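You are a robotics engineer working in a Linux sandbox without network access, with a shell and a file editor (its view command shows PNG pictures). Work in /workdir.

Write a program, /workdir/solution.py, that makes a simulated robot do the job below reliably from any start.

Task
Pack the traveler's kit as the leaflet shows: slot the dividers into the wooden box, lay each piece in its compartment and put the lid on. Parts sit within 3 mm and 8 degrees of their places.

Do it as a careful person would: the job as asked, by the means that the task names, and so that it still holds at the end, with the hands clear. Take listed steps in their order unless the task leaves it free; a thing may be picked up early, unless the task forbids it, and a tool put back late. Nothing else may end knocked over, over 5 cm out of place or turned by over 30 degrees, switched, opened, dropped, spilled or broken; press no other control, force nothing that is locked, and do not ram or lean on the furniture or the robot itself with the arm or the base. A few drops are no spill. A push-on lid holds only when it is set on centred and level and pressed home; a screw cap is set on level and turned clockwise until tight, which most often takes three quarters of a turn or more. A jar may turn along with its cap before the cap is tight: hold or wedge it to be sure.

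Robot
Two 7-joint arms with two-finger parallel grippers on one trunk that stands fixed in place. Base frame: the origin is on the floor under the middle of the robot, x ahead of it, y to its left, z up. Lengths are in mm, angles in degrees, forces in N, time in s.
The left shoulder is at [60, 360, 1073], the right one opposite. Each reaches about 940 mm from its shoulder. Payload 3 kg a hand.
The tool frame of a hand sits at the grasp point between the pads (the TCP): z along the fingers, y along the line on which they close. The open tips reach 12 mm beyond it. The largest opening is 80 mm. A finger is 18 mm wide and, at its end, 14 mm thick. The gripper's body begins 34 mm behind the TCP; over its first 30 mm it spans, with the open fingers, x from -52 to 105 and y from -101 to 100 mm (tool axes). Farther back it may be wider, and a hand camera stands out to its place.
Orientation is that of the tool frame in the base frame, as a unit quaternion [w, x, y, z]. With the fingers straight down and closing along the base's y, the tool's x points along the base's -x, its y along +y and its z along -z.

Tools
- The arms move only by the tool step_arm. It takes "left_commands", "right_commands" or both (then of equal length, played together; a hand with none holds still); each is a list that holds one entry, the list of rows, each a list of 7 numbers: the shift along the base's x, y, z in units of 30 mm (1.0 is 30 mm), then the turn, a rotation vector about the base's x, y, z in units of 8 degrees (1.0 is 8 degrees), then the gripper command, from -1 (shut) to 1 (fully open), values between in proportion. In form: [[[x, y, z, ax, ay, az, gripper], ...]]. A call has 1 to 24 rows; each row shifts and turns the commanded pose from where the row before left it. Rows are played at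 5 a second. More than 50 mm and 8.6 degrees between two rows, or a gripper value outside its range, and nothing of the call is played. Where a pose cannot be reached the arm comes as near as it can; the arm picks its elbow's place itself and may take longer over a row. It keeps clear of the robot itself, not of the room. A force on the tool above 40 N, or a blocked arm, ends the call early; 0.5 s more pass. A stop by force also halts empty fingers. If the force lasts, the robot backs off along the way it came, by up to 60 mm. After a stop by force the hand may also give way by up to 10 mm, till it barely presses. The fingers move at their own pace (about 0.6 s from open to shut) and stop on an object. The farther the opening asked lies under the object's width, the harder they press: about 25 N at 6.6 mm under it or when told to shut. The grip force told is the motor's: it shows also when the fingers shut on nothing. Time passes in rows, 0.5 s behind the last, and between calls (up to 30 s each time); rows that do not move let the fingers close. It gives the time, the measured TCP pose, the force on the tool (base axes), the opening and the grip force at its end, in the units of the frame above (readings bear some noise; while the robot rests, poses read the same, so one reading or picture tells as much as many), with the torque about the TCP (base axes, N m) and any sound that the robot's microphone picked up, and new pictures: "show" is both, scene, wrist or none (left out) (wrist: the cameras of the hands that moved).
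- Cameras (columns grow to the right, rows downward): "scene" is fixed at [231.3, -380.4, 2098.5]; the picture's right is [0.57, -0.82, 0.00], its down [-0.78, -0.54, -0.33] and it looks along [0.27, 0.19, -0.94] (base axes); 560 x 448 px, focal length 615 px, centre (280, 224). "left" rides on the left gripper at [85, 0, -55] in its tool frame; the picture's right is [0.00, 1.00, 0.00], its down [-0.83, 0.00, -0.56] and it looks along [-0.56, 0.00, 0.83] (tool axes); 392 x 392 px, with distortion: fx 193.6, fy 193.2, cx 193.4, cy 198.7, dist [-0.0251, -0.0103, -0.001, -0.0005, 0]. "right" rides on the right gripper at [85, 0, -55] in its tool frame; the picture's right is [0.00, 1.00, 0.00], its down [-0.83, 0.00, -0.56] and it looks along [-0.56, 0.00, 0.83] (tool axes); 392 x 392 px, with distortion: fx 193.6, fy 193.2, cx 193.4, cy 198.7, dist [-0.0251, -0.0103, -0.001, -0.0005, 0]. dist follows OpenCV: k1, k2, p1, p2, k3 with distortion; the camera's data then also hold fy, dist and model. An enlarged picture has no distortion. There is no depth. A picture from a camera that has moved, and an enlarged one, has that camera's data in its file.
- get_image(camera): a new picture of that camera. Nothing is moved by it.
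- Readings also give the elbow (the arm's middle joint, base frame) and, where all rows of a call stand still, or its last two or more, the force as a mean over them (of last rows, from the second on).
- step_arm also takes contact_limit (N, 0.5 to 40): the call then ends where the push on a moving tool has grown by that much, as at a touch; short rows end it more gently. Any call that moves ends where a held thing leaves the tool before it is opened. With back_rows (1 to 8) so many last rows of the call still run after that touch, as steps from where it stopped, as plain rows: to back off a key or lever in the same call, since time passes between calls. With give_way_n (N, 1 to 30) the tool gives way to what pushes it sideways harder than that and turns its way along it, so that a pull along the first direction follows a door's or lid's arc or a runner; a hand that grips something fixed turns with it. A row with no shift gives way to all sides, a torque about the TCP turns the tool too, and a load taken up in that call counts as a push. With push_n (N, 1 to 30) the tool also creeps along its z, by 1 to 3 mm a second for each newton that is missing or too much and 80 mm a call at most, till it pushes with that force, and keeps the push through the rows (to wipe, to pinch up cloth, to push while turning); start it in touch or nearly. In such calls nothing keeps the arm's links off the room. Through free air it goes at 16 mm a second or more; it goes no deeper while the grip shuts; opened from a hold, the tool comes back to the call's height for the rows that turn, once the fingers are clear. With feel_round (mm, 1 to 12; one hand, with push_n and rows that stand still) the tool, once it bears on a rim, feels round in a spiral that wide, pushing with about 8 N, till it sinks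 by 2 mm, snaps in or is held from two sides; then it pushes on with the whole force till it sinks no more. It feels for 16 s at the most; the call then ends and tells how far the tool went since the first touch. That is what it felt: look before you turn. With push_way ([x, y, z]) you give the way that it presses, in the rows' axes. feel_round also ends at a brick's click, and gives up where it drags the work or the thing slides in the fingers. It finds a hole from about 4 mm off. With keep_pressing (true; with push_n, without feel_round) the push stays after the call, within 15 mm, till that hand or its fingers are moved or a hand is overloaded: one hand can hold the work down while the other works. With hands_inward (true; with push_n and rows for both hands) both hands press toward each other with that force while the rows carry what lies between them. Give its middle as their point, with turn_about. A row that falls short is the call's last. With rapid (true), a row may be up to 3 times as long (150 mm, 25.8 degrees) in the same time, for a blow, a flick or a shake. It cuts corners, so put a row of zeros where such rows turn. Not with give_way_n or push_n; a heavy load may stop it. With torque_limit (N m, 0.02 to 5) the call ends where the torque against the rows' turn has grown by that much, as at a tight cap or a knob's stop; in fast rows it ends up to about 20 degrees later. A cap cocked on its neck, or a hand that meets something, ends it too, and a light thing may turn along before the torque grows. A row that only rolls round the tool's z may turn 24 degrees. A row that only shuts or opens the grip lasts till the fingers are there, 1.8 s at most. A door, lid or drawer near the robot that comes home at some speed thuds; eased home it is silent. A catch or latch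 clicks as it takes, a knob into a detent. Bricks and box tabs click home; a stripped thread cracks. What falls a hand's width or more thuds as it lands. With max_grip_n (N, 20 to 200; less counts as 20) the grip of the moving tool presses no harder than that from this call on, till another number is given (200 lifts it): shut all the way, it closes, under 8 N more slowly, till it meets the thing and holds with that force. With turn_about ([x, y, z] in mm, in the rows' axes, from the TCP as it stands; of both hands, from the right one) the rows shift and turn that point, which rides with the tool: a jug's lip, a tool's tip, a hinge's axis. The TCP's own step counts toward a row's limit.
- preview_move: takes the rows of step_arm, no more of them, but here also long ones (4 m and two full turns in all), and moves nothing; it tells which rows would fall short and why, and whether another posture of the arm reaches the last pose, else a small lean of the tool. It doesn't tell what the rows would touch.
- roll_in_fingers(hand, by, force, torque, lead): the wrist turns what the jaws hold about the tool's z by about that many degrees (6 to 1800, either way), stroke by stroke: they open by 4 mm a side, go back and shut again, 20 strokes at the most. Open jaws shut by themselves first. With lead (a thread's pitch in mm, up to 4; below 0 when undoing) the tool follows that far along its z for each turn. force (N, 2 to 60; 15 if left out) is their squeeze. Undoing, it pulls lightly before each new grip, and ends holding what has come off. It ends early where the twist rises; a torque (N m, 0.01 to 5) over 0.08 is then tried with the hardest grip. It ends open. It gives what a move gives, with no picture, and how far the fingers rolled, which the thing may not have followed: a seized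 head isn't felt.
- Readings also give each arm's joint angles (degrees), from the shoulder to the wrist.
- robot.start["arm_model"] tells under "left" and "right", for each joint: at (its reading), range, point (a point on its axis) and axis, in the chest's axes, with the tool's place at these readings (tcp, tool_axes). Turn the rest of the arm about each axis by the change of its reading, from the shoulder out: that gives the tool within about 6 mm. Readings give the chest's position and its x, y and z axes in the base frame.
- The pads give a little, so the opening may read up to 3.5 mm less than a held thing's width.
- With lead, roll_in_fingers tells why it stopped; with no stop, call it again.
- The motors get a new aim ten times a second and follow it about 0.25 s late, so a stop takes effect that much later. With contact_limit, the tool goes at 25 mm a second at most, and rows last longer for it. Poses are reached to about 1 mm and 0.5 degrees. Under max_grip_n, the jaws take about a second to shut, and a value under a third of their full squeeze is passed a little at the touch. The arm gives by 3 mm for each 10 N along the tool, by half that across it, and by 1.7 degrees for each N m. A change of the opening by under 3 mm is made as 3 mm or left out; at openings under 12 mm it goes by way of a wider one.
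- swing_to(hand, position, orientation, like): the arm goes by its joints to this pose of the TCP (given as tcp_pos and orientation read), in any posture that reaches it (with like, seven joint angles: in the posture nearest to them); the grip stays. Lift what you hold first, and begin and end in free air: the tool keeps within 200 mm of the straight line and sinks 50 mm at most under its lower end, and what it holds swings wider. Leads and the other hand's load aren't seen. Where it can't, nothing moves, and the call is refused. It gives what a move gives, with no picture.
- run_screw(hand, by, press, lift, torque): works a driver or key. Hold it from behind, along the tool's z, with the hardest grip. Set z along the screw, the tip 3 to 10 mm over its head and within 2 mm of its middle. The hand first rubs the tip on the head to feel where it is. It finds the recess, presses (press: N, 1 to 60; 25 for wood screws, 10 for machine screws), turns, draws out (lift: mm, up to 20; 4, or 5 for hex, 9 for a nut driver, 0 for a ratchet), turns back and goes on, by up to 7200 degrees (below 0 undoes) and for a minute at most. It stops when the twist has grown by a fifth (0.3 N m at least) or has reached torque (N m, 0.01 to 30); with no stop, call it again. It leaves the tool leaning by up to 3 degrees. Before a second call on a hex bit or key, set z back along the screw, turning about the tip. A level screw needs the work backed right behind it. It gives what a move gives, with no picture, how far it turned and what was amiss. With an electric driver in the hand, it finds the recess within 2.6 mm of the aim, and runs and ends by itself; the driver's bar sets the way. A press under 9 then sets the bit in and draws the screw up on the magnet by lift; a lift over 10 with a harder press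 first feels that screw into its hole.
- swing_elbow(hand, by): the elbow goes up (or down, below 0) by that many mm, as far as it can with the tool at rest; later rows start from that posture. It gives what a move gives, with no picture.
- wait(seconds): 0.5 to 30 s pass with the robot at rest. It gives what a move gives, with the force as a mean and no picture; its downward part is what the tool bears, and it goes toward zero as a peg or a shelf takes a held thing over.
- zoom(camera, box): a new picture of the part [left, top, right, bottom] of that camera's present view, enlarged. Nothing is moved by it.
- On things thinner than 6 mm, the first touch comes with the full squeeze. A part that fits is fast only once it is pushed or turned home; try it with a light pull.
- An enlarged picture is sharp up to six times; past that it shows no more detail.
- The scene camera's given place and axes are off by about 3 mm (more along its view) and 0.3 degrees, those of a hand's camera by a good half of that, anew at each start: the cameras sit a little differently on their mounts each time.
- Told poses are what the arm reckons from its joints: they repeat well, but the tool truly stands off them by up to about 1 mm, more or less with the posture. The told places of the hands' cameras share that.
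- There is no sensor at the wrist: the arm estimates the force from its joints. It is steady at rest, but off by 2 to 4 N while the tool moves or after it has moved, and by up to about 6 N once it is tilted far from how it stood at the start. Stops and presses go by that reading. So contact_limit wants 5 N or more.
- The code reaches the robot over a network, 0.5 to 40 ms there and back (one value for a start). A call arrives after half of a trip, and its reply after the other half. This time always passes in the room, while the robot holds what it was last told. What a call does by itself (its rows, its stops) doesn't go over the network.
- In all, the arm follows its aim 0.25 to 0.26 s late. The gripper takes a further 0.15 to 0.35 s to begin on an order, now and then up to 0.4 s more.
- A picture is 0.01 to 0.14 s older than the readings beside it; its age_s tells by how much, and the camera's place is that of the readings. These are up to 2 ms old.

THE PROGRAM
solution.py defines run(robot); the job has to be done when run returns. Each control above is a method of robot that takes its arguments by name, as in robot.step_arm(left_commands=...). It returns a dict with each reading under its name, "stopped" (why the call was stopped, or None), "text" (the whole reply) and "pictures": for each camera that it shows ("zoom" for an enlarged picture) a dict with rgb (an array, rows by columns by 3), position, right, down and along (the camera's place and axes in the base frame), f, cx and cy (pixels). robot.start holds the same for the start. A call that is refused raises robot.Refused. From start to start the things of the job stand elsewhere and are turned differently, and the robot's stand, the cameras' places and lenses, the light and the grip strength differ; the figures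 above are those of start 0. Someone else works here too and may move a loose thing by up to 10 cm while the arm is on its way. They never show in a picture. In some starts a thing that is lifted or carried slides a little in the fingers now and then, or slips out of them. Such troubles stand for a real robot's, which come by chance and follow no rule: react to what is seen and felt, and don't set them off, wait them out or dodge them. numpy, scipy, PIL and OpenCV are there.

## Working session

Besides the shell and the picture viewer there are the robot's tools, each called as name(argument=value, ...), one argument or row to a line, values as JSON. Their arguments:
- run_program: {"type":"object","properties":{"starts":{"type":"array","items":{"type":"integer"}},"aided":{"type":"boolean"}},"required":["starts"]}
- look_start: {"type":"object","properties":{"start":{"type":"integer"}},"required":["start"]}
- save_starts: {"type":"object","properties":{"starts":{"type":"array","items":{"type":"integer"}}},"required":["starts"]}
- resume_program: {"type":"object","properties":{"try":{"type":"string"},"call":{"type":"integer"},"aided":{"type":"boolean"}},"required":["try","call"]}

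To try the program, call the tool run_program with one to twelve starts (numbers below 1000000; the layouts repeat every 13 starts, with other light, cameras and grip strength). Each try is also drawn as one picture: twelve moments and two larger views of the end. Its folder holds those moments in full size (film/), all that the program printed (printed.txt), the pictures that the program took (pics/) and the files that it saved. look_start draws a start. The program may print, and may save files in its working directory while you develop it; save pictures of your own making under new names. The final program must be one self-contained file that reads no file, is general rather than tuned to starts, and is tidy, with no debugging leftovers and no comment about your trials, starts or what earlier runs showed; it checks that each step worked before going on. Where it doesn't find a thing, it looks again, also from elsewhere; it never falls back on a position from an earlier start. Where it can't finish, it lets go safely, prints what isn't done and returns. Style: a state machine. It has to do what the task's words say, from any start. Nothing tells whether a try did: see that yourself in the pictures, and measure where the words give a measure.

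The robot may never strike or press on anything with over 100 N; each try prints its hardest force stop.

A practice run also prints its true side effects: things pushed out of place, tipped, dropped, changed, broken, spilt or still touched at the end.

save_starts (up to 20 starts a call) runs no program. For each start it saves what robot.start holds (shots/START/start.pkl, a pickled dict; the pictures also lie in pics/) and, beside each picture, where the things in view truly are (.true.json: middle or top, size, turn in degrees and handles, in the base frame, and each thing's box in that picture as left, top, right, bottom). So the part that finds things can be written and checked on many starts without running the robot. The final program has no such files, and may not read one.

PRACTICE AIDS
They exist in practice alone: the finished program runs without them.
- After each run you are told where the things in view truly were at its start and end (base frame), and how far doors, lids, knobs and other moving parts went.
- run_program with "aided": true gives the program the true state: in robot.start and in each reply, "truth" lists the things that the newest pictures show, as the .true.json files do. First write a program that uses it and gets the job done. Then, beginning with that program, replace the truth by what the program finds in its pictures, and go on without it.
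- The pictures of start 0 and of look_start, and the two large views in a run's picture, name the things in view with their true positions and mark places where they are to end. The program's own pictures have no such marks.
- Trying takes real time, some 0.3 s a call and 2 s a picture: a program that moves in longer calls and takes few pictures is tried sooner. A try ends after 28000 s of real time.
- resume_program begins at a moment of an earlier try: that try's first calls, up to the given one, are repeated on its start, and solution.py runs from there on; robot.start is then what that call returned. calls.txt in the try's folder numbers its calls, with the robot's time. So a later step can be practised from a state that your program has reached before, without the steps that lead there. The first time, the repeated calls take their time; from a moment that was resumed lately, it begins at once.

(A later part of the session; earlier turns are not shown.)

View /workdir/runs/061_start213/film.png

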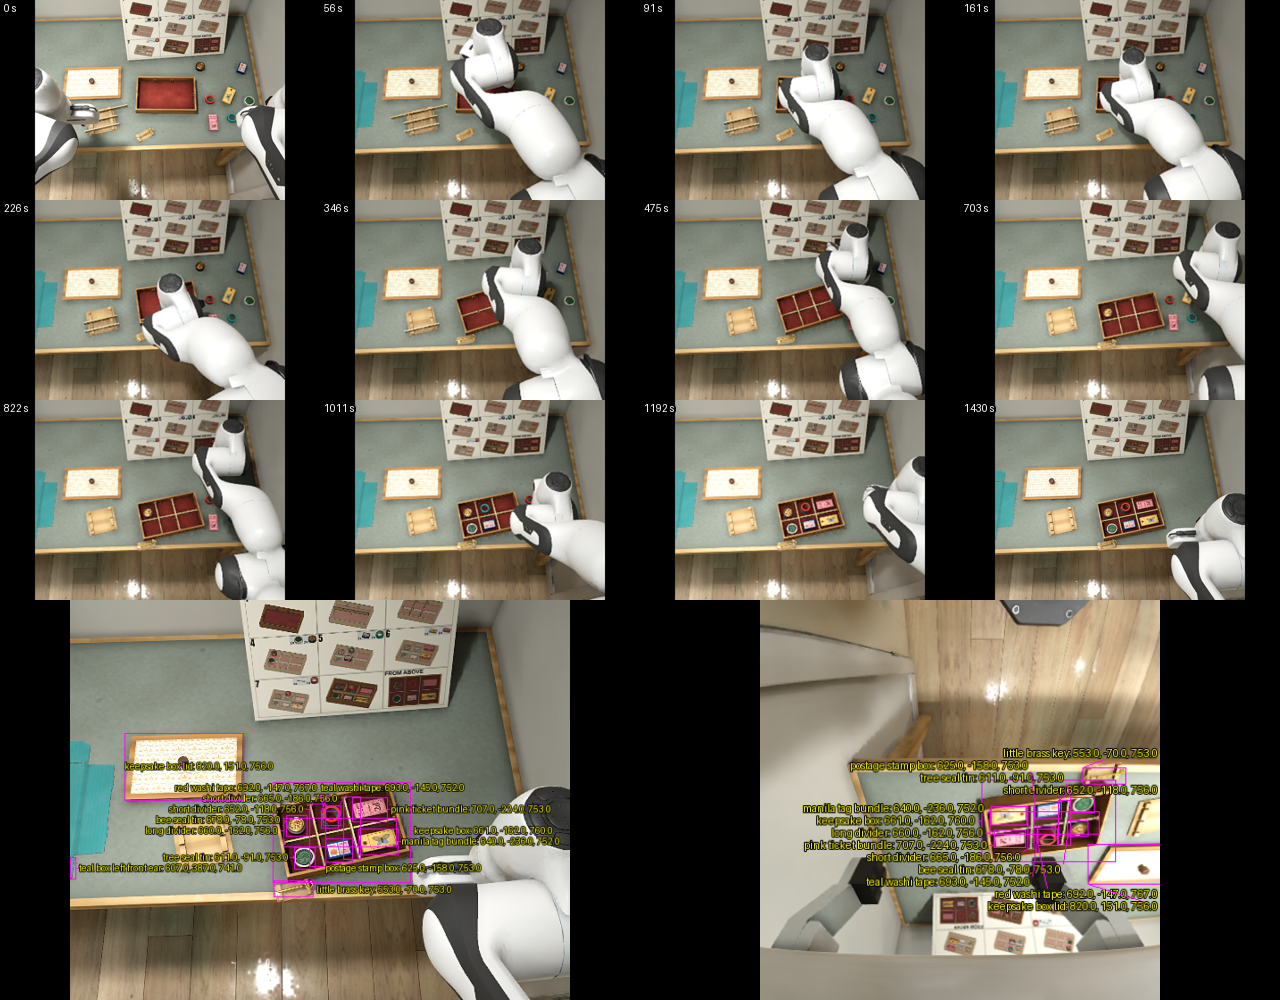

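```bash
cd /workdir; cat dev/t/lg.sh; W=190 dev/t/lg.sh 061_start213 146 222 | cut -c1-175 | sed 's/ q \[[^]]*\]//' | grep -v "swing" | head -90
```

```text
#!/bin/bash
# lg.sh RUN t0 t1 [q] : log lines within the times
f=$(ls -d /workdir/runs/$1* | head -1)/log.txt
awk -v a=$2 -v b=$3 '$1+0>=a && $1+0<=b' $f | sed -e 's/step_ //; s/ \+/ /g; s/\[ /[/g; s/{.contact_limit.: \([0-9]*\)}/cl\1/; s/stopped in row/STOP/' | if [ "$4" = q ]; then sed 's/ F \[[^]]*\]//'; elif [ "$4" = v ]; then grep -v '#'; else sed 's/ q \[[^]]*\]//'; fi | cut -c1-${W:-150}
 146.3 fit47 long divider v[18] q0.94 [751.9 -142.8 739.1] -91.3/5.2 moved [0. 1.5 0. ] 1.7 err [1.8 7.2 -6. ] 1.7 tilt 0
 146.3 STATE choose long divider
 147.5 #99 r n1 [794.3, -129.4, 910.5] yaw 17.2 lean 0.1 w 80.0 F [0.4, 0.5, -0.9] 
 148.5 fit48 long divider v[19] q0.96 [752.1 -142.8 739.1] -91.3/5.2 moved [0. 0.2 0. ] -0.0 err [2. 7.2 -6. ] 1.7 tilt 0
 148.5 STATE plan_packing long divider
 148.5 STATE fetch long divider
 151.5 #102 r n12 [751.3, -170.4, 910.5] yaw 88.9 lean 0.7 w 40.0 F [0.4, 0.1, -2.0] 
 153.8 #104 r n3 [751.3, -169.9, 828.8] yaw 88.7 lean 0.8 w 40.0 F [-1.1, -0.6, -0.3] 
 154.8 fit49 long divider v[20] q0.97 [750.1 -142.8 739.1] -92.5/5.2 moved [0. -2. 0.] -1.1 err [-0. 7.2 -6. ] 0.5 tilt 0
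 156.2 #107 r n4 [748.8, -170.3, 778.6] yaw 87.7 lean 0.8 w 16.0 F [0.4, -0.8, -1.9] 
 157.9 #108 r n6 [749.2, -170.3, 760.7] yaw 87.7 lean 0.8 w 16.0 F [0.4, 0.2, 0.0] cl10 
 159.0 #109 r n1 [749.2, -170.4, 760.7] yaw 87.7 lean 0.8 w 2.8 F [0.3, 0.1, 0.0] 
 160.3 #110 r n4 [749.0, -170.7, 775.5] yaw 87.7 lean 0.8 w 2.8 F [1.7, 0.9, -1.5] 
 161.3 fit50 box v[21] q0.60 [749.5 -150.1 739.9] -92.4/0.0 moved [-0.9 -0.2 -0.1] 0.2 err [-0.5 0.9 -0.1] 0.6 tilt 0
 161.3 fit51 box v[21] q0.62 [749.4 -150.1 740. ] -92.4/0.0 moved [-0.9 -0.3 0. ] 0.2 err [-0.6 0.9 0. ] 0.6 tilt 0
 161.3 fit52 box v[21] q0.61 [749.4 -150.1 739.9] -92.4/0.0 moved [-0.9 -0.2 -0.1] 0.2 err [-0.6 0.9 -0.1] 0.6 tilt 0
 161.3 STATE level long divider
 162.6 #113 r n3 [748.7, -170.5, 831.8] yaw 87.7 lean 0.8 w 2.8 F [-0.7, -1.3, -1.5] 
 163.9 #114 r n4 [678.0, -172.8, 832.6] yaw 87.6 lean 6.0 w 2.8 F [0.9, 0.5, 0.6] 
 167.0 #115 r n13 [678.8, -172.3, 797.3] yaw 87.6 lean 6.0 w 2.6 F [-1.3, -2.1, 10.4] cl12 
 167.0 STATE slot long divider
 167.9 #116 r n2 [677.6, -172.5, 828.8] yaw 87.6 lean 6.1 w 2.6 F [0.4, -1.0, -0.3] 
 169.2 #117 r n4 [747.8, -153.1, 828.8] yaw 67.7 lean 6.2 w 2.6 F [0.8, 0.0, 0.3] 
 169.9 #118 r n1 [747.9, -153.3, 822.8] yaw 67.7 lean 6.2 w 2.6 F [0.4, 0.3, 0.5] 
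 170.9 held53 long divider v[22] q1.00 [756. -133.1 804.5] -112.2/0.2 moved [3.7 -0.2 -0.7] 0.1 err [1. 0.9 8.5] -0.2 tilt 5
 170.9 slip xyz [3.7 0.1 1.1] pitch -0.1
 170.9 held54 long divider v[23] q1.00 [756.2 -133. 805.4] -112.3/0.1 moved [-0.1 -0. -0.1] 0.0 err [1.2 1. 9.4] -0.3 tilt 5
 170.9 slip xyz [-0. 0. 0.2] pitch -0.2
 170.9 fit55 box v[24] q0.94 [743.6 -150.4 739.9] -92.1/0.0 moved [0.5 -5.8 -0.1] 0.2 err [-0.4 -0.4 -0.1] -0.1 tilt 0
 170.9 fit56 box v[24] q0.91 [743.6 -150.4 740. ] -92.2/0.0 moved [0.5 -5.8 0. ] 0.2 err [-0.4 -0.4 0. ] -0.2 tilt 0
 170.9 fit57 box v[24] q0.71 [749.4 -150.6 739.9] -92.2/0.0 moved [0.5 -0. -0.1] 0.2 err [5.4 -0.6 -0.1] -0.2 tilt 0
 172.4 #123 r n4 [735.8, -170.9, 808.6] yaw 67.7 lean 6.1 w 2.6 F [0.9, 0.4, -2.0] 
 174.0 #124 r n5 [734.9, -170.6, 792.3] yaw 67.7 lean 6.2 w 2.6 F [0.5, 0.9, -1.0] cl6 
 177.1 #125 r n13 [742.5, -172.1, 792.3] yaw 87.7 lean 6.2 w 2.6 F [0.9, -0.5, -1.0] 
 178.1 fit58 box v[25] q0.81 [739.8 -151.7 739.8] -90.0/0.0 moved [1.4 -3.7 -0.2] 2.1 err [-0.2 0.3 -0.2] -0.0 tilt 0
 178.1 fit59 box v[25] q0.74 [739.8 -151.6 740. ] -90.1/0.0 moved [1.3 -3.8 0. ] 2.0 err [-0.2 0.4 0. ] -0.1 tilt 0
 178.1 fit60 box v[25] q0.81 [739.9 -151.6 739.9] -90.2/0.0 moved [1.3 -3.7 -0.1] 2.0 err [-0.1 0.4 -0.1] -0.2 tilt 0
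 179.0 #128 r n1 [739.4, -172.0, 792.3] yaw 90.0 lean 6.1 w 2.6 F [0.8, 0.2, -1.7] 
 180.0 fit61 box v[26] q0.81 [734.9 -151.7 739.8] -88.1/0.0 moved [0.1 -4.9 -0.2] 1.9 err [-0.1 0.3 -0.2] -0.1 tilt 0
 180.0 fit62 box v[26] q0.73 [734.9 -151.7 740. ] -88.2/0.0 moved [0. -5. 0.] 1.8 err [-0.1 0.3 0. ] -0.2 tilt 0
 180.0 fit63 box v[26] q0.63 [740.8 -151.5 739.9] -88.3/0.0 moved [-0.2 0.9 -0.1] 1.7 err [5.8 0.5 -0.1] -0.3 tilt 0
 180.8 #131 r n1 [735.4, -171.8, 792.0] yaw 91.6 lean 6.1 w 2.6 F [2.0, 0.0, -1.4] 
 184.0 #132 r n13 [728.6, -170.8, 792.0] yaw 72.0 lean 5.9 w 2.6 F [0.4, -0.3, -1.6] 
 184.0 STATE level long divider
 184.9 #133 r n2 [728.3, -170.7, 828.6] yaw 72.0 lean 5.9 w 2.6 F [-0.8, 1.0, -1.1] 
 186.2 #134 r n4 [664.8, -174.7, 829.2] yaw 91.6 lean 5.9 w 2.6 F [0.7, -0.8, -1.2] 
 186.9 #135 r n1 [665.1, -174.2, 824.8] yaw 91.6 lean 5.9 w 2.6 F [0.5, 0.6, -0.1] 
 190.2 #136 r n13 [665.1, -174.3, 793.6] yaw 91.6 lean 5.9 w 2.6 F [0.6, -0.8, -1.1] cl12 STOP 13 (right hand): the force on the tool changed by as much as was asked; the comm
 191.3 #137 r n3 [665.2, -174.2, 793.6] yaw 91.6 lean 5.9 w 2.6 F [1.1, -0.5, -1.7] cl12 STOP 3 (right hand): the force on the tool changed by as much as was asked; the comman
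 191.3 STATE slot long divider
 192.2 #138 r n2 [664.7, -174.3, 827.9] yaw 91.6 lean 5.9 w 2.6 F [-0.5, 0.6, -1.2] 
 192.9 #139 r n1 [664.7, -174.5, 829.0] yaw 91.6 lean 5.9 w 2.6 F [-0.3, 0.5, -0.6] 
 194.3 #140 r n4 [735.4, -150.4, 829.2] yaw 71.9 lean 6.0 w 2.6 F [0.4, -0.3, -1.0] 
 195.0 #141 r n1 [735.4, -150.3, 819.4] yaw 71.9 lean 6.0 w 2.6 F [0.3, 0.0, -1.4] 
 196.0 held64 long divider v[27] q1.00 [742.3 -128.8 803.5] -107.9/3.3 moved [-2. -0. -1.6] 0.1 err [1.1 1.6 10.5] 0.1 tilt 2
 196.0 slip xyz [-1.6 0. 2.7] pitch -3.4
 196.0 held65 long divider v[28] q1.00 [742.3 -128.8 804. ] -108.0/3.1 moved [-0.3 -0. -1. ] 0.0 err [1.2 1.7 10.9] 0.0 tilt 2
 196.0 slip xyz [0.2 -0. 2.3] pitch -3.3
 196.0 STATE level long divider
 196.8 #145 r n1 [734.9, -150.5, 829.0] yaw 72.0 lean 6.1 w 2.6 F [-0.5, -1.1, -1.1] 
 198.1 #146 r n4 [665.0, -176.3, 828.6] yaw 91.6 lean 5.9 w 2.6 F [0.0, -1.7, -1.2] 
 198.8 #147 r n1 [665.6, -176.2, 822.5] yaw 91.6 lean 5.9 w 2.6 F [0.2, -1.3, -1.2] 
 201.4 #148 r n13 [666.0, -175.2, 797.0] yaw 91.6 lean 5.9 w 2.6 F [0.0, 0.1, 0.3] cl12 STOP 11 (right hand): the force on the tool changed by as much as was asked; the comman
 202.7 #149 r n5 [665.8, -176.4, 796.3] yaw 91.6 lean 5.8 w 2.8 F [1.2, -0.1, 0.6] cl12 STOP 4 (right hand): the force on the tool changed by as much as was asked; the command
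 202.7 STATE slot long divider
 203.6 #150 r n2 [664.8, -176.5, 828.8] yaw 91.6 lean 5.8 w 2.6 F [0.9, -0.7, -1.0] 
 205.1 #151 r n4 [734.3, -152.1, 829.1] yaw 72.0 lean 5.9 w 2.6 F [-0.4, 0.5, -0.4] 
 205.8 #152 r n1 [734.3, -152.0, 821.2] yaw 72.0 lean 5.9 w 2.6 F [0.9, 0.6, 0.1] 
 206.8 held66 long divider v[29] q1.00 [741.2 -131.3 804.5] -108.0/0.4 moved [0.5 -0. -0.6] 0.0 err [0.1 1.7 8.5] 0.0 tilt 5
 206.8 slip xyz [0.5 0. 0.7] pitch -0.1
 206.8 held67 long divider v[30] q1.00 [741.2 -131.3 805. ] -108.0/0.3 moved [-0. -0. -0.1] 0.0 err [0.1 1.7 9. ] 0.0 tilt 5
 206.8 slip xyz [-0. 0. 0.1] pitch -0.0
 206.8 fit68 box v[31] q0.93 [728.3 -151.8 739.9] -87.4/0.0 moved [-0.2 -6.6 -0.1] 0.8 err [0.3 0.2 -0.1] 0.6 tilt 0
 206.8 fit69 box v[31] q0.91 [728.3 -151.7 740. ] -87.4/0.0 moved [-0.2 -6.6 0. ] 0.7 err [0.3 0.3 0. ] 0.6 tilt 0
 206.8 fit70 box v[31] q0.69 [734.1 -151.5 739.9] -87.4/0.0 moved [-0.3 -0.8 -0.1] 0.7 err [6.1 0.5 -0.1] 0.6 tilt 0
 208.3 #157 r n4 [722.1, -172.4, 807.4] yaw 72.5 lean 6.1 w 2.6 F [0.3, 1.8, 0.3] 
 209.8 #158 r n5 [722.1, -172.4, 791.9] yaw 72.5 lean 6.1 w 2.6 F [0.5, -1.2, -0.3] cl6 
 213.0 #159 r n13 [728.8, -173.5, 791.7] yaw 92.4 lean 5.8 w 2.6 F [0.9, 0.0, -0.5] 
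 214.0 fit71 box v[32] q0.82 [724.6 -153.4 739.7] -85.4/0.0 moved [1.5 -3.8 -0.3] 2.0 err [-0.4 -0.4 -0.3] 0.6 tilt 0
 214.0 fit72 box v[32] q0.75 [724.5 -153.4 740. ] -85.5/0.0 moved [1.4 -3.9 0. ] 1.9 err [-0.5 -0.4 0. ] 0.5 tilt 0
 214.0 fit73 box v[32] q0.78 [724.6 -153.3 739.8] -85.6/0.0 moved [1.4 -3.7 -0.2] 1.8 err [-0.4 -0.3 -0.2] 0.4 tilt 0
 214.8 #162 r n1 [726.2, -173.3, 791.6] yaw 94.8 lean 5.8 w 2.6 F [-0.1, 1.0, -0.6] 
 215.8 fit74 box v[33] q0.76 [720.3 -153.4 739.5] -83.6/0.0 moved [-0.3 -4.2 -0.5] 1.8 err [-0.7 -0.4 -0.5] 0.4 tilt 0
 215.8 fit75 box v[33] q0.72 [720.4 -153.3 740. ] -83.7/0.0 moved [-0.4 -4.2 0. ] 1.7 err [-0.6 -0.3 0. ] 0.3 tilt 0
 215.8 fit76 box v[33] q0.74 [721. -153.2 739.9] -83.7/0.0 moved [-0.5 -3.5 -0.1] 1.7 err [0. -0.2 -0.1] 0.3 tilt 0
 216.7 #165 r n1 [722.6, -173.0, 791.4] yaw 96.2 lean 5.8 w 2.6 F [0.1, 0.0, -0.3] 
 219.8 #166 r n13 [715.3, -172.8, 791.7] yaw 76.5 lean 6.0 w 2.6 F [1.0, 0.2, -1.7] 
 219.8 STATE level long divider
 220.7 #167 r n2 [715.2, -172.4, 828.9] yaw 76.5 lean 6.1 w 2.6 F [0.7, -1.0, -1.6] 
 222.0 #168 r n4 [652.4, -181.1, 829.4] yaw 96.3 lean 6.1 w 2.6 F [1.0, -0.4, -1.2] 
```

```bash
cd /workdir; W=150 dev/t/lg.sh 061_start213 492 550 v | grep -v "sign" | grep -i "key\|STATE\|box v" | head -24; W=150 dev/t/lg.sh 061_start213 1140 1300 v | grep -i "key" | head -20; W=150 dev/t/lg.sh 061_start213 85 101 | grep -v swing
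```

```text
 492.9 STATE survey bee tin
 511.2 fit154 box v[80, 81, 82] q0.91 [692.9 -161.8 740.2] 105.8/0.0 moved [-1.9 -0.4 0.2] 0.8 err [-0.1 -0.8 0.2] 179.8 tilt 0
 511.2 fit158 stamp box v[80, 81, 82] q0.52 [866.6 -480.1 740. ] 154.6/0.0 moved [-0.1 0.4 0. ] -0.3 err [-0.4 -1.1 -0.1] 0.6 tilt 0
 511.2 fit163 key rest v[80, 81, 82] q0.36 [592. -64.2 740. ] 110.0/0.0 moved [-0.2 -0.5 0. ] -6.9 
 511.2 fit165 stamp box v[80, 81, 82] q0.52 [866.6 -480.1 740. ] 154.9/0.0 moved [-0.5 -0.2 0. ] -2.6 err [-0.4 -1.1 -0.1] 0.9 tilt 0
 511.2 fit166 key rest v[80, 81, 82] q0.29 [768.7 -118.1 740. ] 105.8/0.0 moved [-7.1 -2.9 0. ] 0.8 
 511.2 fit167 key rest v[80, 81, 82] q0.31 [796.7 -217.2 740. ] 106.8/0.0 moved [-1.9 -2.3 0. ] 1.8 
 511.2 fit168 key rest v[80, 81, 82] q0.35 [753.7 -65.3 740. ] 107.2/0.0 moved [2.2 -2.4 0. ] 2.2 
 511.2 STATE choose bee tin
 511.2 STATE slide_box bee tin
 526.1 fit169 box v[83] q0.78 [693.2 -161.3 740. ] -73.9/0.0 moved [-0.4 0.4 0. ] 0.3 err [0.2 -0.3 0. ] 0.1 tilt 0
 526.1 fit170 box v[83] q0.78 [693.2 -161.3 740. ] -73.9/0.0 moved [-0.4 0.5 0. ] 0.3 err [0.2 -0.3 0. ] 0.1 tilt 0
 526.1 fit171 box v[83] q0.78 [693.2 -161.3 740.1] -73.9/0.0 moved [-0.4 0.4 0.1] 0.2 err [0.2 -0.3 0.1] 0.1 tilt 0
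 533.9 fit172 box v[84] q0.84 [693.2 -161.1 739.5] -73.9/0.0 moved [-0.2 0.1 -0.5] -0.0 err [0.2 -0.1 -0.5] 0.1 tilt 0
 533.9 fit173 box v[84] q0.84 [693.4 -161. 740. ] -73.9/0.0 moved [-0.2 0.3 0. ] -0.0 err [0.4 -0. 0. ] 0.1 tilt 0
 533.9 fit174 box v[84] q0.84 [693.3 -161.1 739.5] -73.9/0.0 moved [-0.2 0.1 -0.5] -0.0 err [0.3 -0.1 -0.5] 0.1 tilt 0
 549.3 fit175 box v[85] q0.81 [660.9 -162.3 740. ] -79.2/0.0 moved [0.6 -0. -0. ] -0.0 err [-0.1 -0.3 -0. ] -0.2 tilt 0
 549.3 fit176 box v[85] q0.81 [660.9 -162.3 740. ] -79.2/0.0 moved [0.6 -0. 0. ] -0.0 err [-0.1 -0.3 0. ] -0.2 tilt 0
 549.3 fit177 box v[85] q0.81 [660.9 -162.3 740. ] -79.2/0.0 moved [0.6 -0. -0. ] -0.0 err [-0.1 -0.3 -0. ] -0.2 tilt 0
 549.3 STATE choose bee tin
1147.8 ident330 key v[172] q0.29 [572.7 -524. 751. ] -179.8/0.0 moved [2.1 5. 0. ] -179.8 err [1.97e+01 -4.54e+02 2.00e-01] -101.8 tilt 0
1147.8 ident331 key v[173] q0.30 [572.7 -524.4 751. ] -178.7/0.0 moved [2.1 4.6 0. ] -178.7 err [1.970e+01 -4.544e+02 2.000e-01] -100.7 tilt 0
1147.8 ident332 key v[173] q0.26 [572.7 -524.7 751. ] -178.0/0.0 moved [-1.3 1.3 0. ] -178.0 err [1.970e+01 -4.547e+02 2.000e-01] -100.0 tilt 0
1147.8 ident333 key v[174] q0.32 [572.6 -524.1 751. ] -179.6/0.0 moved [0.1 -0.3 0. ] -0.9 err [1.960e+01 -4.541e+02 2.000e-01] -101.6 tilt 0
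1147.8 SETBACK the key is not where it was
1147.8 >> Setback: the key is not where it was.
1147.8 STATE recover key
1149.9 STATE survey key
1166.2 fit337 key rest v[175, 176, 177] q0.31 [570.9 -529.3 740. ] 0.1/0.0 moved [0.4 -0.3 0. ] 0.2 
1166.2 fit338 key rest v[175, 176, 177] q0.28 [736. -104.9 740. ] 101.0/0.0 moved [-1.4 -1.8 0. ] -4.0 
1166.2 fit339 key rest v[175, 176, 177] q0.31 [571. -529.3 740. ] 0.1/0.0 moved [-1. -1.3 0. ] 0.1 
1166.2 fit340 key rest v[175, 176, 177] q0.28 [727.3 -58.1 740. ] 101.4/0.0 moved [-0.4 -1.2 0. ] -3.6 
1175.6 rummage341 key v[178, 179] q0.25 [557.6 -536.5 748.6] 167.6/20.2 moved [-12.9 -7.5 8.6] 167.6 err [5.4 -466.5 -2.3] -114.4 tilt 0
1175.6 STATE choose key
1194.2 ident342 key v[180] q0.29 [572.6 -523.6 751. ] -179.7/0.0 moved [1.7 5.8 0. ] -179.8 err [1.960e+01 -4.536e+02 2.000e-01] -101.7 tilt 0
1194.2 ident343 key v[181] q0.29 [572.7 -523.9 751. ] -178.8/0.0 moved [1.8 5.4 0. ] -178.9 err [1.970e+01 -4.539e+02 2.000e-01] -100.8 tilt 0
1194.2 ident344 key v[181] q0.27 [573.2 -532.2 751. ] 0.4/0.0 moved [-0.8 -6.2 0. ] 0.4 err [2.020e+01 -4.622e+02 2.000e-01] 78.4 tilt 0
1194.2 ident345 key v[182] q0.29 [572.6 -523.5 751. ] -179.7/0.0 moved [0.1 -0.3 0. ] -0.9 err [1.960e+01 -4.535e+02 2.000e-01] -101.7 tilt 0
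1194.2 SETBACK the key is not where it was
1194.2 >> Setback: the key is not where it was.
 85.3 #56 r n4 [679.0, -173.6, 802.7] yaw 87.6 lean 0.0 w 2.8 F [1.5, 0.7, -0.3] cl12 STOP 3 (right hand): the force on the tool changed by as much as
 85.3 STATE slot long divider
 86.2 #57 r n2 [678.4, -174.0, 829.2] yaw 87.6 lean 0.0 w 2.8 F [1.0, 1.0, -1.4] 
 87.0 #58 r n1 [678.5, -173.8, 829.3] yaw 87.6 lean 0.2 w 2.8 F [0.9, 1.0, -1.2] 
 88.3 #59 r n4 [748.3, -155.3, 829.3] yaw 67.4 lean 0.3 w 2.8 F [-0.8, -0.7, -1.0] 
 89.3 held25 long divider v[9] q1.00 [758.6 -130.8 806.6] -112.4/0.3 moved [-0.3 0. -0.1] 0.1 err [0.5 -0.7 0.6] 0.6 tilt 0
 89.3 slip xyz [-0.2 -0. 0.2] pitch -0.1
 89.3 held26 long divider v[10] q1.00 [758.8 -130.4 806.8] -112.4/0.4 moved [-0.5 0.1 0. ] 0.0 err [0.8 -0.3 0.8] 0.6 tilt 0
 89.3 slip xyz [-0.5 -0.1 -0.1] pitch 0.2
 89.3 fit27 box v[11] q0.87 [749.8 -150.5 739.9] -92.4/0.0 moved [-0.6 0.1 -0.1] -0.0 err [-0.2 -0.5 -0.1] 0.6 tilt 0
 89.3 fit28 box v[11] q0.87 [749.7 -150.5 740. ] -92.4/0.0 moved [-0.6 0.1 0. ] -0.1 err [-0.3 -0.5 0. ] 0.6 tilt 0
 89.3 fit29 box v[11] q0.87 [749.8 -150.5 739.9] -92.4/0.0 moved [-0.6 0.1 -0.1] -0.0 err [-0.2 -0.5 -0.1] 0.6 tilt 0
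 90.8 #64 r n4 [739.9, -174.8, 813.8] yaw 67.6 lean 0.4 w 2.8 F [1.1, 0.4, -1.2] 
 92.3 #65 r n5 [739.8, -175.2, 798.0] yaw 67.6 lean 0.4 w 2.8 F [-0.3, 0.6, -0.4] cl6 
 95.5 #66 r n13 [749.1, -177.0, 797.8] yaw 87.6 lean 0.0 w 2.8 F [0.2, 1.3, -2.0] 
 96.5 fit30 box v[12] q0.88 [749.8 -150.4 739.7] -92.4/0.0 moved [-0.1 0.1 -0.3] 0.1 err [-0.2 0.6 -0.3] 0.6 tilt 0
 96.5 fit31 box v[12] q0.81 [749.7 -150.4 740. ] -92.4/0.0 moved [-0.1 0. 0. ] 0.0 err [-0.3 0.6 0. ] 0.6 tilt 0
 96.5 fit32 box v[12] q0.89 [749.8 -150.4 739.8] -92.4/0.0 moved [-0.1 0.1 -0.2] 0.1 err [-0.2 0.6 -0.2] 0.6 tilt 0
 97.3 #69 r n1 [749.3, -176.9, 793.3] yaw 87.6 lean 0.0 w 2.8 F [0.7, 1.9, -1.9] 
 99.3 #70 r n13 [749.4, -177.1, 779.9] yaw 87.6 lean 0.0 w 0.0 F [0.8, -0.3, 0.1] cl9 STOP 7 (right hand): the held thing left the tool; the commanded
 99.3 SETBACK the held thing slipped out of the fingers
 99.3 >> Setback: the held thing slipped out of the fingers.
 99.3 STATE recover long divider
 100.4 #71 r n3 [749.5, -177.1, 779.9] yaw 87.6 lean 0.0 w 0.0 F [0.8, -0.4, -0.4] 
```

```bash
cd /workdir; sed -n 20,290p dev/p3.py
```

```text
def upright(x, y, z, yaw):
    pose = frame((x, y, z), yaw)
    pose[:3, :3] = pose[:3, :3] @ FINGERS_DOWN
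    return pose


def tool_poses(tips, yaws, tilts=0.0):
    """Poses with the pads over the tips and their lowest edge at that height; tilt is about the closing line."""
    yaws, tilts, _ = np.broadcast_arrays(np.atleast_1d(yaws), tilts, np.atleast_2d(tips)[:, 0])
    tools = np.tile(np.eye(4), (len(yaws), 1, 1))
    turns = Rotation.from_euler("ZY", np.column_stack([yaws, -tilts]), degrees=True)
    tools[:, :3, :3] = turns.as_matrix() @ FINGERS_DOWN
    tools[:, :3, 3] = tips - PAD * tools[:, :3, 2] * [1, 1, 0]
    tools[:, 2, 3] += -TIP * tools[:, 2, 2] + 9 * np.abs(tools[:, 2, 0])
    return tools


def twist_of(tools):
    """How far the tools are turned about the vertical, whatever their lean."""
    return np.degrees(np.arctan2(-tools[..., 1, 0] - tools[..., 0, 1], tools[..., 1, 1] - tools[..., 0, 0]))


def swing_of(tool):
    """The tool's lean as a level rotation vector."""
    return unit(np.cross(tool[:3, 2], UP)) * lean_of(tool)


def eased(tool, lean):
    """The pose set more upright, so that it leans by no more than that."""
    tool = tool.copy()
    tool[:3, :3] = rotation_matrix(-unit(swing_of(tool)) * max(lean_of(tool) - lean, 0)) @ tool[:3, :3]
    return tool


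def winding(hand, tools):
    """About how far the last joint is turned from the middle of its range."""
    return wrap(bearing(hand, tools[..., :3, 3]) - twist_of(tools) - WRIST_MIDDLE[hand])


def wrist_of(hand, tools):
    """The wrist, with the elbow up: its centre, its turn from the middle of its range, its roll and its bend."""
    axis = tools[..., :3, 2]
    flange = tools[..., :3, 3] - HAND_LENGTH * axis - SHOULDERS[hand]
    forearm = unit(flange * [1, 1, 0])
    for share in (1, 0.6, 0.6, 0.6, 0):
        out = unit(forearm - (forearm * axis).sum(-1, keepdims=True) * axis)
        centre = flange - WRIST_OFFSET * out
        far = np.linalg.norm(centre, axis=-1, keepdims=True)
        droop = np.arccos(np.clip((far ** 2 + FOREARM ** 2 - UPPER_ARM ** 2) / (2 * far * FOREARM), -1, 1))
        slope = np.arcsin(centre[..., 2:] / far) - droop - np.radians(ELBOW_CRANK)
        ahead = unit(centre * [1, 1, 0])
        forearm = forearm + share * (ahead * np.cos(slope) + UP * np.sin(slope) - forearm)
    turn = np.degrees(np.arctan2((out * tools[..., :3, 1]).sum(-1), -(out * tools[..., :3, 0]).sum(-1)))
    roll = np.degrees(np.arccos(np.clip((np.cross(axis, out) * np.cross(ahead, UP)).sum(-1), -1, 1)))
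    bend = np.degrees(np.arctan2((forearm * out).sum(-1), (forearm * axis).sum(-1)))
    return centre + SHOULDERS[hand], wrap(turn - WRIST_MIDDLE[hand]), roll, bend


def strain(hand, tools, spare=0.0):
    """How hard the poses are for the arm: 0 where they are easy, infinite where they are out of its range."""
    centre, turn, roll, bend = wrist_of(hand, tools)
    slack = UPPER_ARM + FOREARM - np.linalg.norm(centre - SHOULDERS[hand], axis=-1)
    play = np.where(np.abs(winding(hand, tools)) < 170, WRIST_RANGE - np.abs(turn), 0)
    cost = np.maximum(1 - slack / 15, 0) + np.maximum(1 - play / 60, 0) + np.maximum(1 - bend / 15, 0) + roll / 100
    return np.where((slack > 1 + spare) & (play > 10 + spare + roll / 3) & (roll < 50), cost, np.inf)


def hand_points(opening):
    """Points on the surface of the hand, in the tool frame."""
    def shell(x, y, z):
        points = grid(span(*x, 6), span(*y, 6), span(*z, 6))
        return points[np.isin(points[:, 0], x) | np.isin(points[:, 1], y) | (points[:, 2] == z[1])]

    finger = grid(span(-9, 9, 4.5), span(0, 1, 0.34), span(-34, TIP, 4))
    finger[:, 1] = opening / 2 + finger[:, 1] * (14.3 + 0.6 * np.maximum(-3.7 - finger[:, 2], 0))
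    link = [at_height(disc(96), z) for z in (-110, -150, -210)]
    return np.vstack([finger, finger * [1, -1, 1], shell((-22, 22), (-101, 101), (-76, -34)),
                      shell((-52, -22), (-16, 16), (-80, -44)), shell((22, 108), (-22, 22), (-80, -45)),
                      grid([-30, 30], [-98, 98], [-90, -110]), grid([-25, 25], [-95], [-110, -150]), *link])


def clear(relief, hand, tools, opening, stride=1):
    """Which poses keep the hand and the wrist above the relief; with a stride it is only a quick first check."""
    def above(points):
        return (points[..., 2] > relief[cells_of(points)]).all(-1)

    points = hand_points(opening)[::stride] @ tools[:, :3, :3].transpose(0, 2, 1) + tools[:, None, :3, 3]
    centre, _, _, bend = wrist_of(hand, tools)
    radii = np.where(bend[:, None] < 11, (62, 170, 62), 62)  # a straight wrist may roll far out to the side
    return above(points) & above(centre[:, None] + radii[:, None] * unit(grid([-1, 0, 1], [-1, 0, 1], [-1, 0])))


@dataclass
class Move:
    """One way to move a thing: where the tool takes it and where it leaves it."""
    hand: str
    take: np.ndarray
    leave: np.ndarray
    opening: float
    cost: float


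class World:
    """Where the things were last seen, and what the arms can do with them from there."""

    def __init__(self, poses, borders):
        self.poses = poses
        points = cell_points(TABLE)
        past = {side: apply(inverse(pose), points)[:, 0].reshape(SHAPE) for side, pose in borders.items()}
        self.inset = -np.max(list(past.values()), axis=0)
        self.wall = borders["right"][1, 3] - WALL_GAP
        leaflet = np.clip(1.5 * (past["far"] + 4), 0, 300)
        self.room = np.float32(TABLE + 1 + leaflet + 999 * (past["right"] > WALL_GAP - 5))

    def having(self, **poses):
        """A copy in which some things stand elsewhere, or with None are gone."""
        other = copy.copy(self)
        other.poses = {name: pose for name, pose in {**self.poses, **poses}.items() if pose is not None}
        return other

    def without(self, *names):
        return self.having(**dict.fromkeys(names))

    def place(self, name):
        return self.poses["box"] @ PLACES[name]

    def relief(self, margin):
        """For each cell, the height that the hand has to keep above."""
        solids = []
        for name, pose in self.poses.items():
            for x, y, length, width, bottom, top in KINDS[name].blocks:
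                grown = length + 2 * margin, width + 2 * margin
                outline = disc(grown[0]) if KINDS[name].round else oblong(*grown, x, y)
                corners = apply(pose, np.vstack([at_height(outline, bottom), at_height(outline, top)]))
                solids.append((corners[:, 2].max() + 2, cv2.convexHull(np.float32(corners[:, :2]))[:, 0]))
        relief = np.zeros(SHAPE, np.float32)
        for top, outline in sorted(solids, key=lambda solid: solid[0]):
            paint(relief, outline, top)
        return np.maximum(relief, self.room)

    def effort(self, hand, tools, opening, spare=0.0):
        """The strain of the poses, raised where the hand passes close to something and infinite where it hits."""
        cost = strain(hand, tools, spare)
        hard, soft = self.relief(2.5 + spare / 2), self.relief(7)
        for relief, stride, penalty in ((hard, 23, np.inf), (hard, 1, np.inf), (soft, 1, 0.7)):
            open_ones = np.flatnonzero(np.isfinite(cost))
            cost[open_ones[~clear(relief, hand, tools[open_ones], opening, stride)]] += penalty
        return cost

    def passable(self, tools, start, goal, opening):
        """From which of the poses the right hand can go along with a thing, all the way from start to goal."""
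        stops = between(start, goal, int(np.linalg.norm((goal - start)[:3, 3]) / 8) + 3) @ inverse(start)
        on_way = (stops @ tools[:, None]).reshape(-1, 4, 4)
        return clear(self.relief(2.5), "right", on_way, opening).reshape(-1, len(stops)).all(1)

    def packing(self, name, spare=(0.0, 0.0), giver=None):
        """The best way to take a thing straight to its place in the box, or None.

        spare is for each end of the way; giver is the pose of the other hand, if that holds the thing.
        """
        if lies_flat(self.poses[name]):
            return self.pinching(name)
        holds, opening = packing_holds(name)
        takes = np.vstack([self.poses[name] @ frame(yaw=yaw) @ holds for yaw in own_turns(name)])
        leaves = np.tile(self.place(name) @ holds, (len(takes) // len(holds), 1, 1))
        under = [LIES_ON[name]] if name in LIES_ON and inside(self.poses["box"], self.poses[name]) else []
        ground = self.poses[name][2, 3] + max(KINDS[name].size[2] - 6.5, 0) if under else TABLE
        takes[:, 2, 3] += np.maximum(ground + 1.2 - lowest_tip(takes), 0)
        moves = []
        for hand in hands_for(name):
            cost = self.without(*self.poses).effort(hand, leaves, opening, spare[1]) + np.abs(takes[:, 2, 0]) * 5
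            if name == "lid":  # best not turned end for end, and held with the camera over the far long side
                cost += 2 * (leaves[:, :3, 1] @ self.place(name)[:3, 1]) ** 2
                cost += 3 * (np.abs(wrap(twist_of(leaves) - twist_of(takes))) > 90)
                cost += 4 * (leaves[:, :3, 0] @ heading(bearing(hand, self.place(name)[:3, 3])) < 0.3)
            if giver is not None:
                cost[np.linalg.norm(takes[:, :2, 3] - giver[:2, 3], axis=1) < 65] = np.inf
            open_ones = np.isfinite(cost)
            cost[open_ones] += self.without(name, *under).effort(hand, takes[open_ones], opening, spare[0])
            best = cost.argmin()
            moves += [Move(hand, takes[best], leaves[best], opening, cost[best])] * bool(np.isfinite(cost[best]))
        return min(moves, key=lambda move: move.cost, default=None)

    def pinching(self, name):
        """The best way for the left hand to take a flat divider by its edges, near one end, or None."""
        pose, opening = self.poses[name], 31
        face = frame(apply(pose, (0, 0, 11)), yaw_of(pose), -np.degrees(np.arcsin(pose[2, 0])))
        insets = (0, 5, 10, 25, 40, 55) if name == "long divider" else (0, 5, 10)  # the rest is for the other hand
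        ends, yaws, tilts, insets, heights = grid((0, 180), (0, 180), (0, 15, 30), insets, (-4, -2, 0, 1)).T
        tips = heading(ends) * (KINDS[name].size[0] / 2 - insets[:, None]) + heights[:, None] * UP
        takes = face @ tool_poses(tips, ends + yaws, np.where(yaws, tilts, -tilts))  # leaning away from its middle
        cost = self.without(name).effort("left", takes, opening) + tilts / 15 + heights / 3
        cost += np.maximum(10 - insets, 0) / 8 + insets / 80
        take = shifted(takes[cost.argmin()], -2 * UP)  # so that the tips brush what it lies on
        return Move("left", take, take, opening, cost.min()) if np.isfinite(cost.min()) else None

    def fetching(self, name, spare=0.0):
        """The ways to take a piece off the table, however awkward, as (cost, tool, opening, twist), best first.

        twist is how far the closing jaws will turn the piece.
        """
        kind, pose, ways = KINDS[name], self.poses[name], []
        length, width, height = kind.size
        if kind.round:
            sides = [(np.arange(0, 360, 10), 0, length + 10, (-5, 0, 5))]
        elif name == "key":
            sides = [(np.array([0, 180]), 0, 22, (-8, 0, 8))]
        else:
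            sides = [(turn + np.array([0, 180]), twist,
                      across / np.cos(np.radians(twist)) + 18 * np.tan(np.radians(abs(twist))) + 10,
                      span(-along / 2 + 11, along / 2 - 11, 12) if twist == 0 else (-5, 0, 5))
                     for turn, along, across in ((0, length, width), (90, width, length))
                     for twist in (0, -12, 12, -24, 24, -36, 36)]
        others = self.without(name)
        relief = others.relief(2.5)
        for turns, twist, opening, offsets in sides:
            if opening > 80:
                continue
            turn, tilt, offset, depth = grid(turns + twist, np.arange(-45, 46, 3), offsets, (0, 4)).T
            tip = max(pose[2, 3] + height - 13, TABLE + 2.5) if name != "key" else max(pose[2, 3] - 2, TABLE + 1.2)
            tips = at_height(pose[:2, 3] + offset[:, None] * heading(yaw_of(pose) + turn)[:, :2], tip)
            tips[:, 2] += depth * (name != "key")
            tools = tool_poses(tips, yaw_of(pose) + turn, tilt)
            cost = np.abs(tilt) / 12 + np.abs(offset) / (6 if kind.round else 20) + depth / 8 + abs(twist) / 12
            cost += strain("right", tools, spare)
            chosen = cheapest(cost, len(cost))
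            chosen = chosen[clear(relief, "right", tools[chosen], opening, 23)][:500]
            cost = cost[chosen] + others.effort("right", tools[chosen], opening, spare)
            ways += [(c, tool, opening, twist) for c, tool in zip(cost, tools[chosen]) if np.isfinite(c)]
        return sorted(ways, key=lambda way: way[0])

    def staging(self, name, later=None):
        """A way to move a piece to a free spot from which it can be packed, or None.

        later is the box's pose to come, whose way there has to stay free.
        """
        ways = self.fetching(name)
        if not ways:
            return None
        cost, take, opening, twist = ways[0]
        squared = self.poses[name] @ frame(yaw=twist)
        leave = eased(take, max(EASY_LEAN, lean_of(take) - 24))  # the piece then comes down edge first
        lowest = min(corners_of(name, leave @ inverse(take) @ squared)[:, 2].min(), lowest_tip(leave) - 1.5)
        grasp = inverse(frame((*squared[:2, 3], lowest), yaw_of(squared))) @ leave
        others = self.without(name)
        then = others if later is None else others.having(box=later)
        free = np.uint8((others.relief(0) < TABLE + 2) & (self.inset > 0))
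        for pose in [] if later is None else between(self.poses["box"], later):
            paint(free, footprint("box", pose), 0)
        room = cv2.distanceTransform(free, cv2.DIST_L2, 5)[::5, ::5].ravel() * CELL - KINDS[name].size[0] / 2
        spots = cell_points(TABLE).reshape(*SHAPE, 3)[::5, ::5].reshape(-1, 3)
        far = np.linalg.norm(spots[:, :2] - SHOULDERS["right"][:2], axis=1)
        merit = np.minimum(room, 45) - 0.05 * np.linalg.norm(spots - self.poses[name][:3, 3], axis=1)
        merit[(room < 14) | (far > 785) | (far < 570 + 7 * lean_of(leave)) | (spots[:, 1] > 0)] = -np.inf
        for _ in range(90):
            spot = spots[merit.argmax()]
            if not np.isfinite(merit.max()):
                break
            merit[np.linalg.norm(spots - spot, axis=1) < 20] = -np.inf
            turns = np.array([0, -15, 15, -30, 30] + ([] if lean_of(take) > 10 else [-60, 60, -90, 90, -135, 135]))
            turns = turns + bearing("right", spot) - bearing("right", take[:3, 3])
            poses = np.array([frame(spot, yaw_of(squared) + turn) for turn in turns])
            leaves = poses @ grasp
            costs = others.effort("right", leaves, opening, 3) + np.arange(len(turns)) * 0.05
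            for i in np.argsort(costs)[:4]:
                if np.isfinite(costs[i]) and then.having(**{name: poses[i]}).packing(name, (5, 0)):
                    return Move("right", take, leaves[i], opening, cost + costs[i])
        return None

    def dragging(self, name, goals, finger=0):
```

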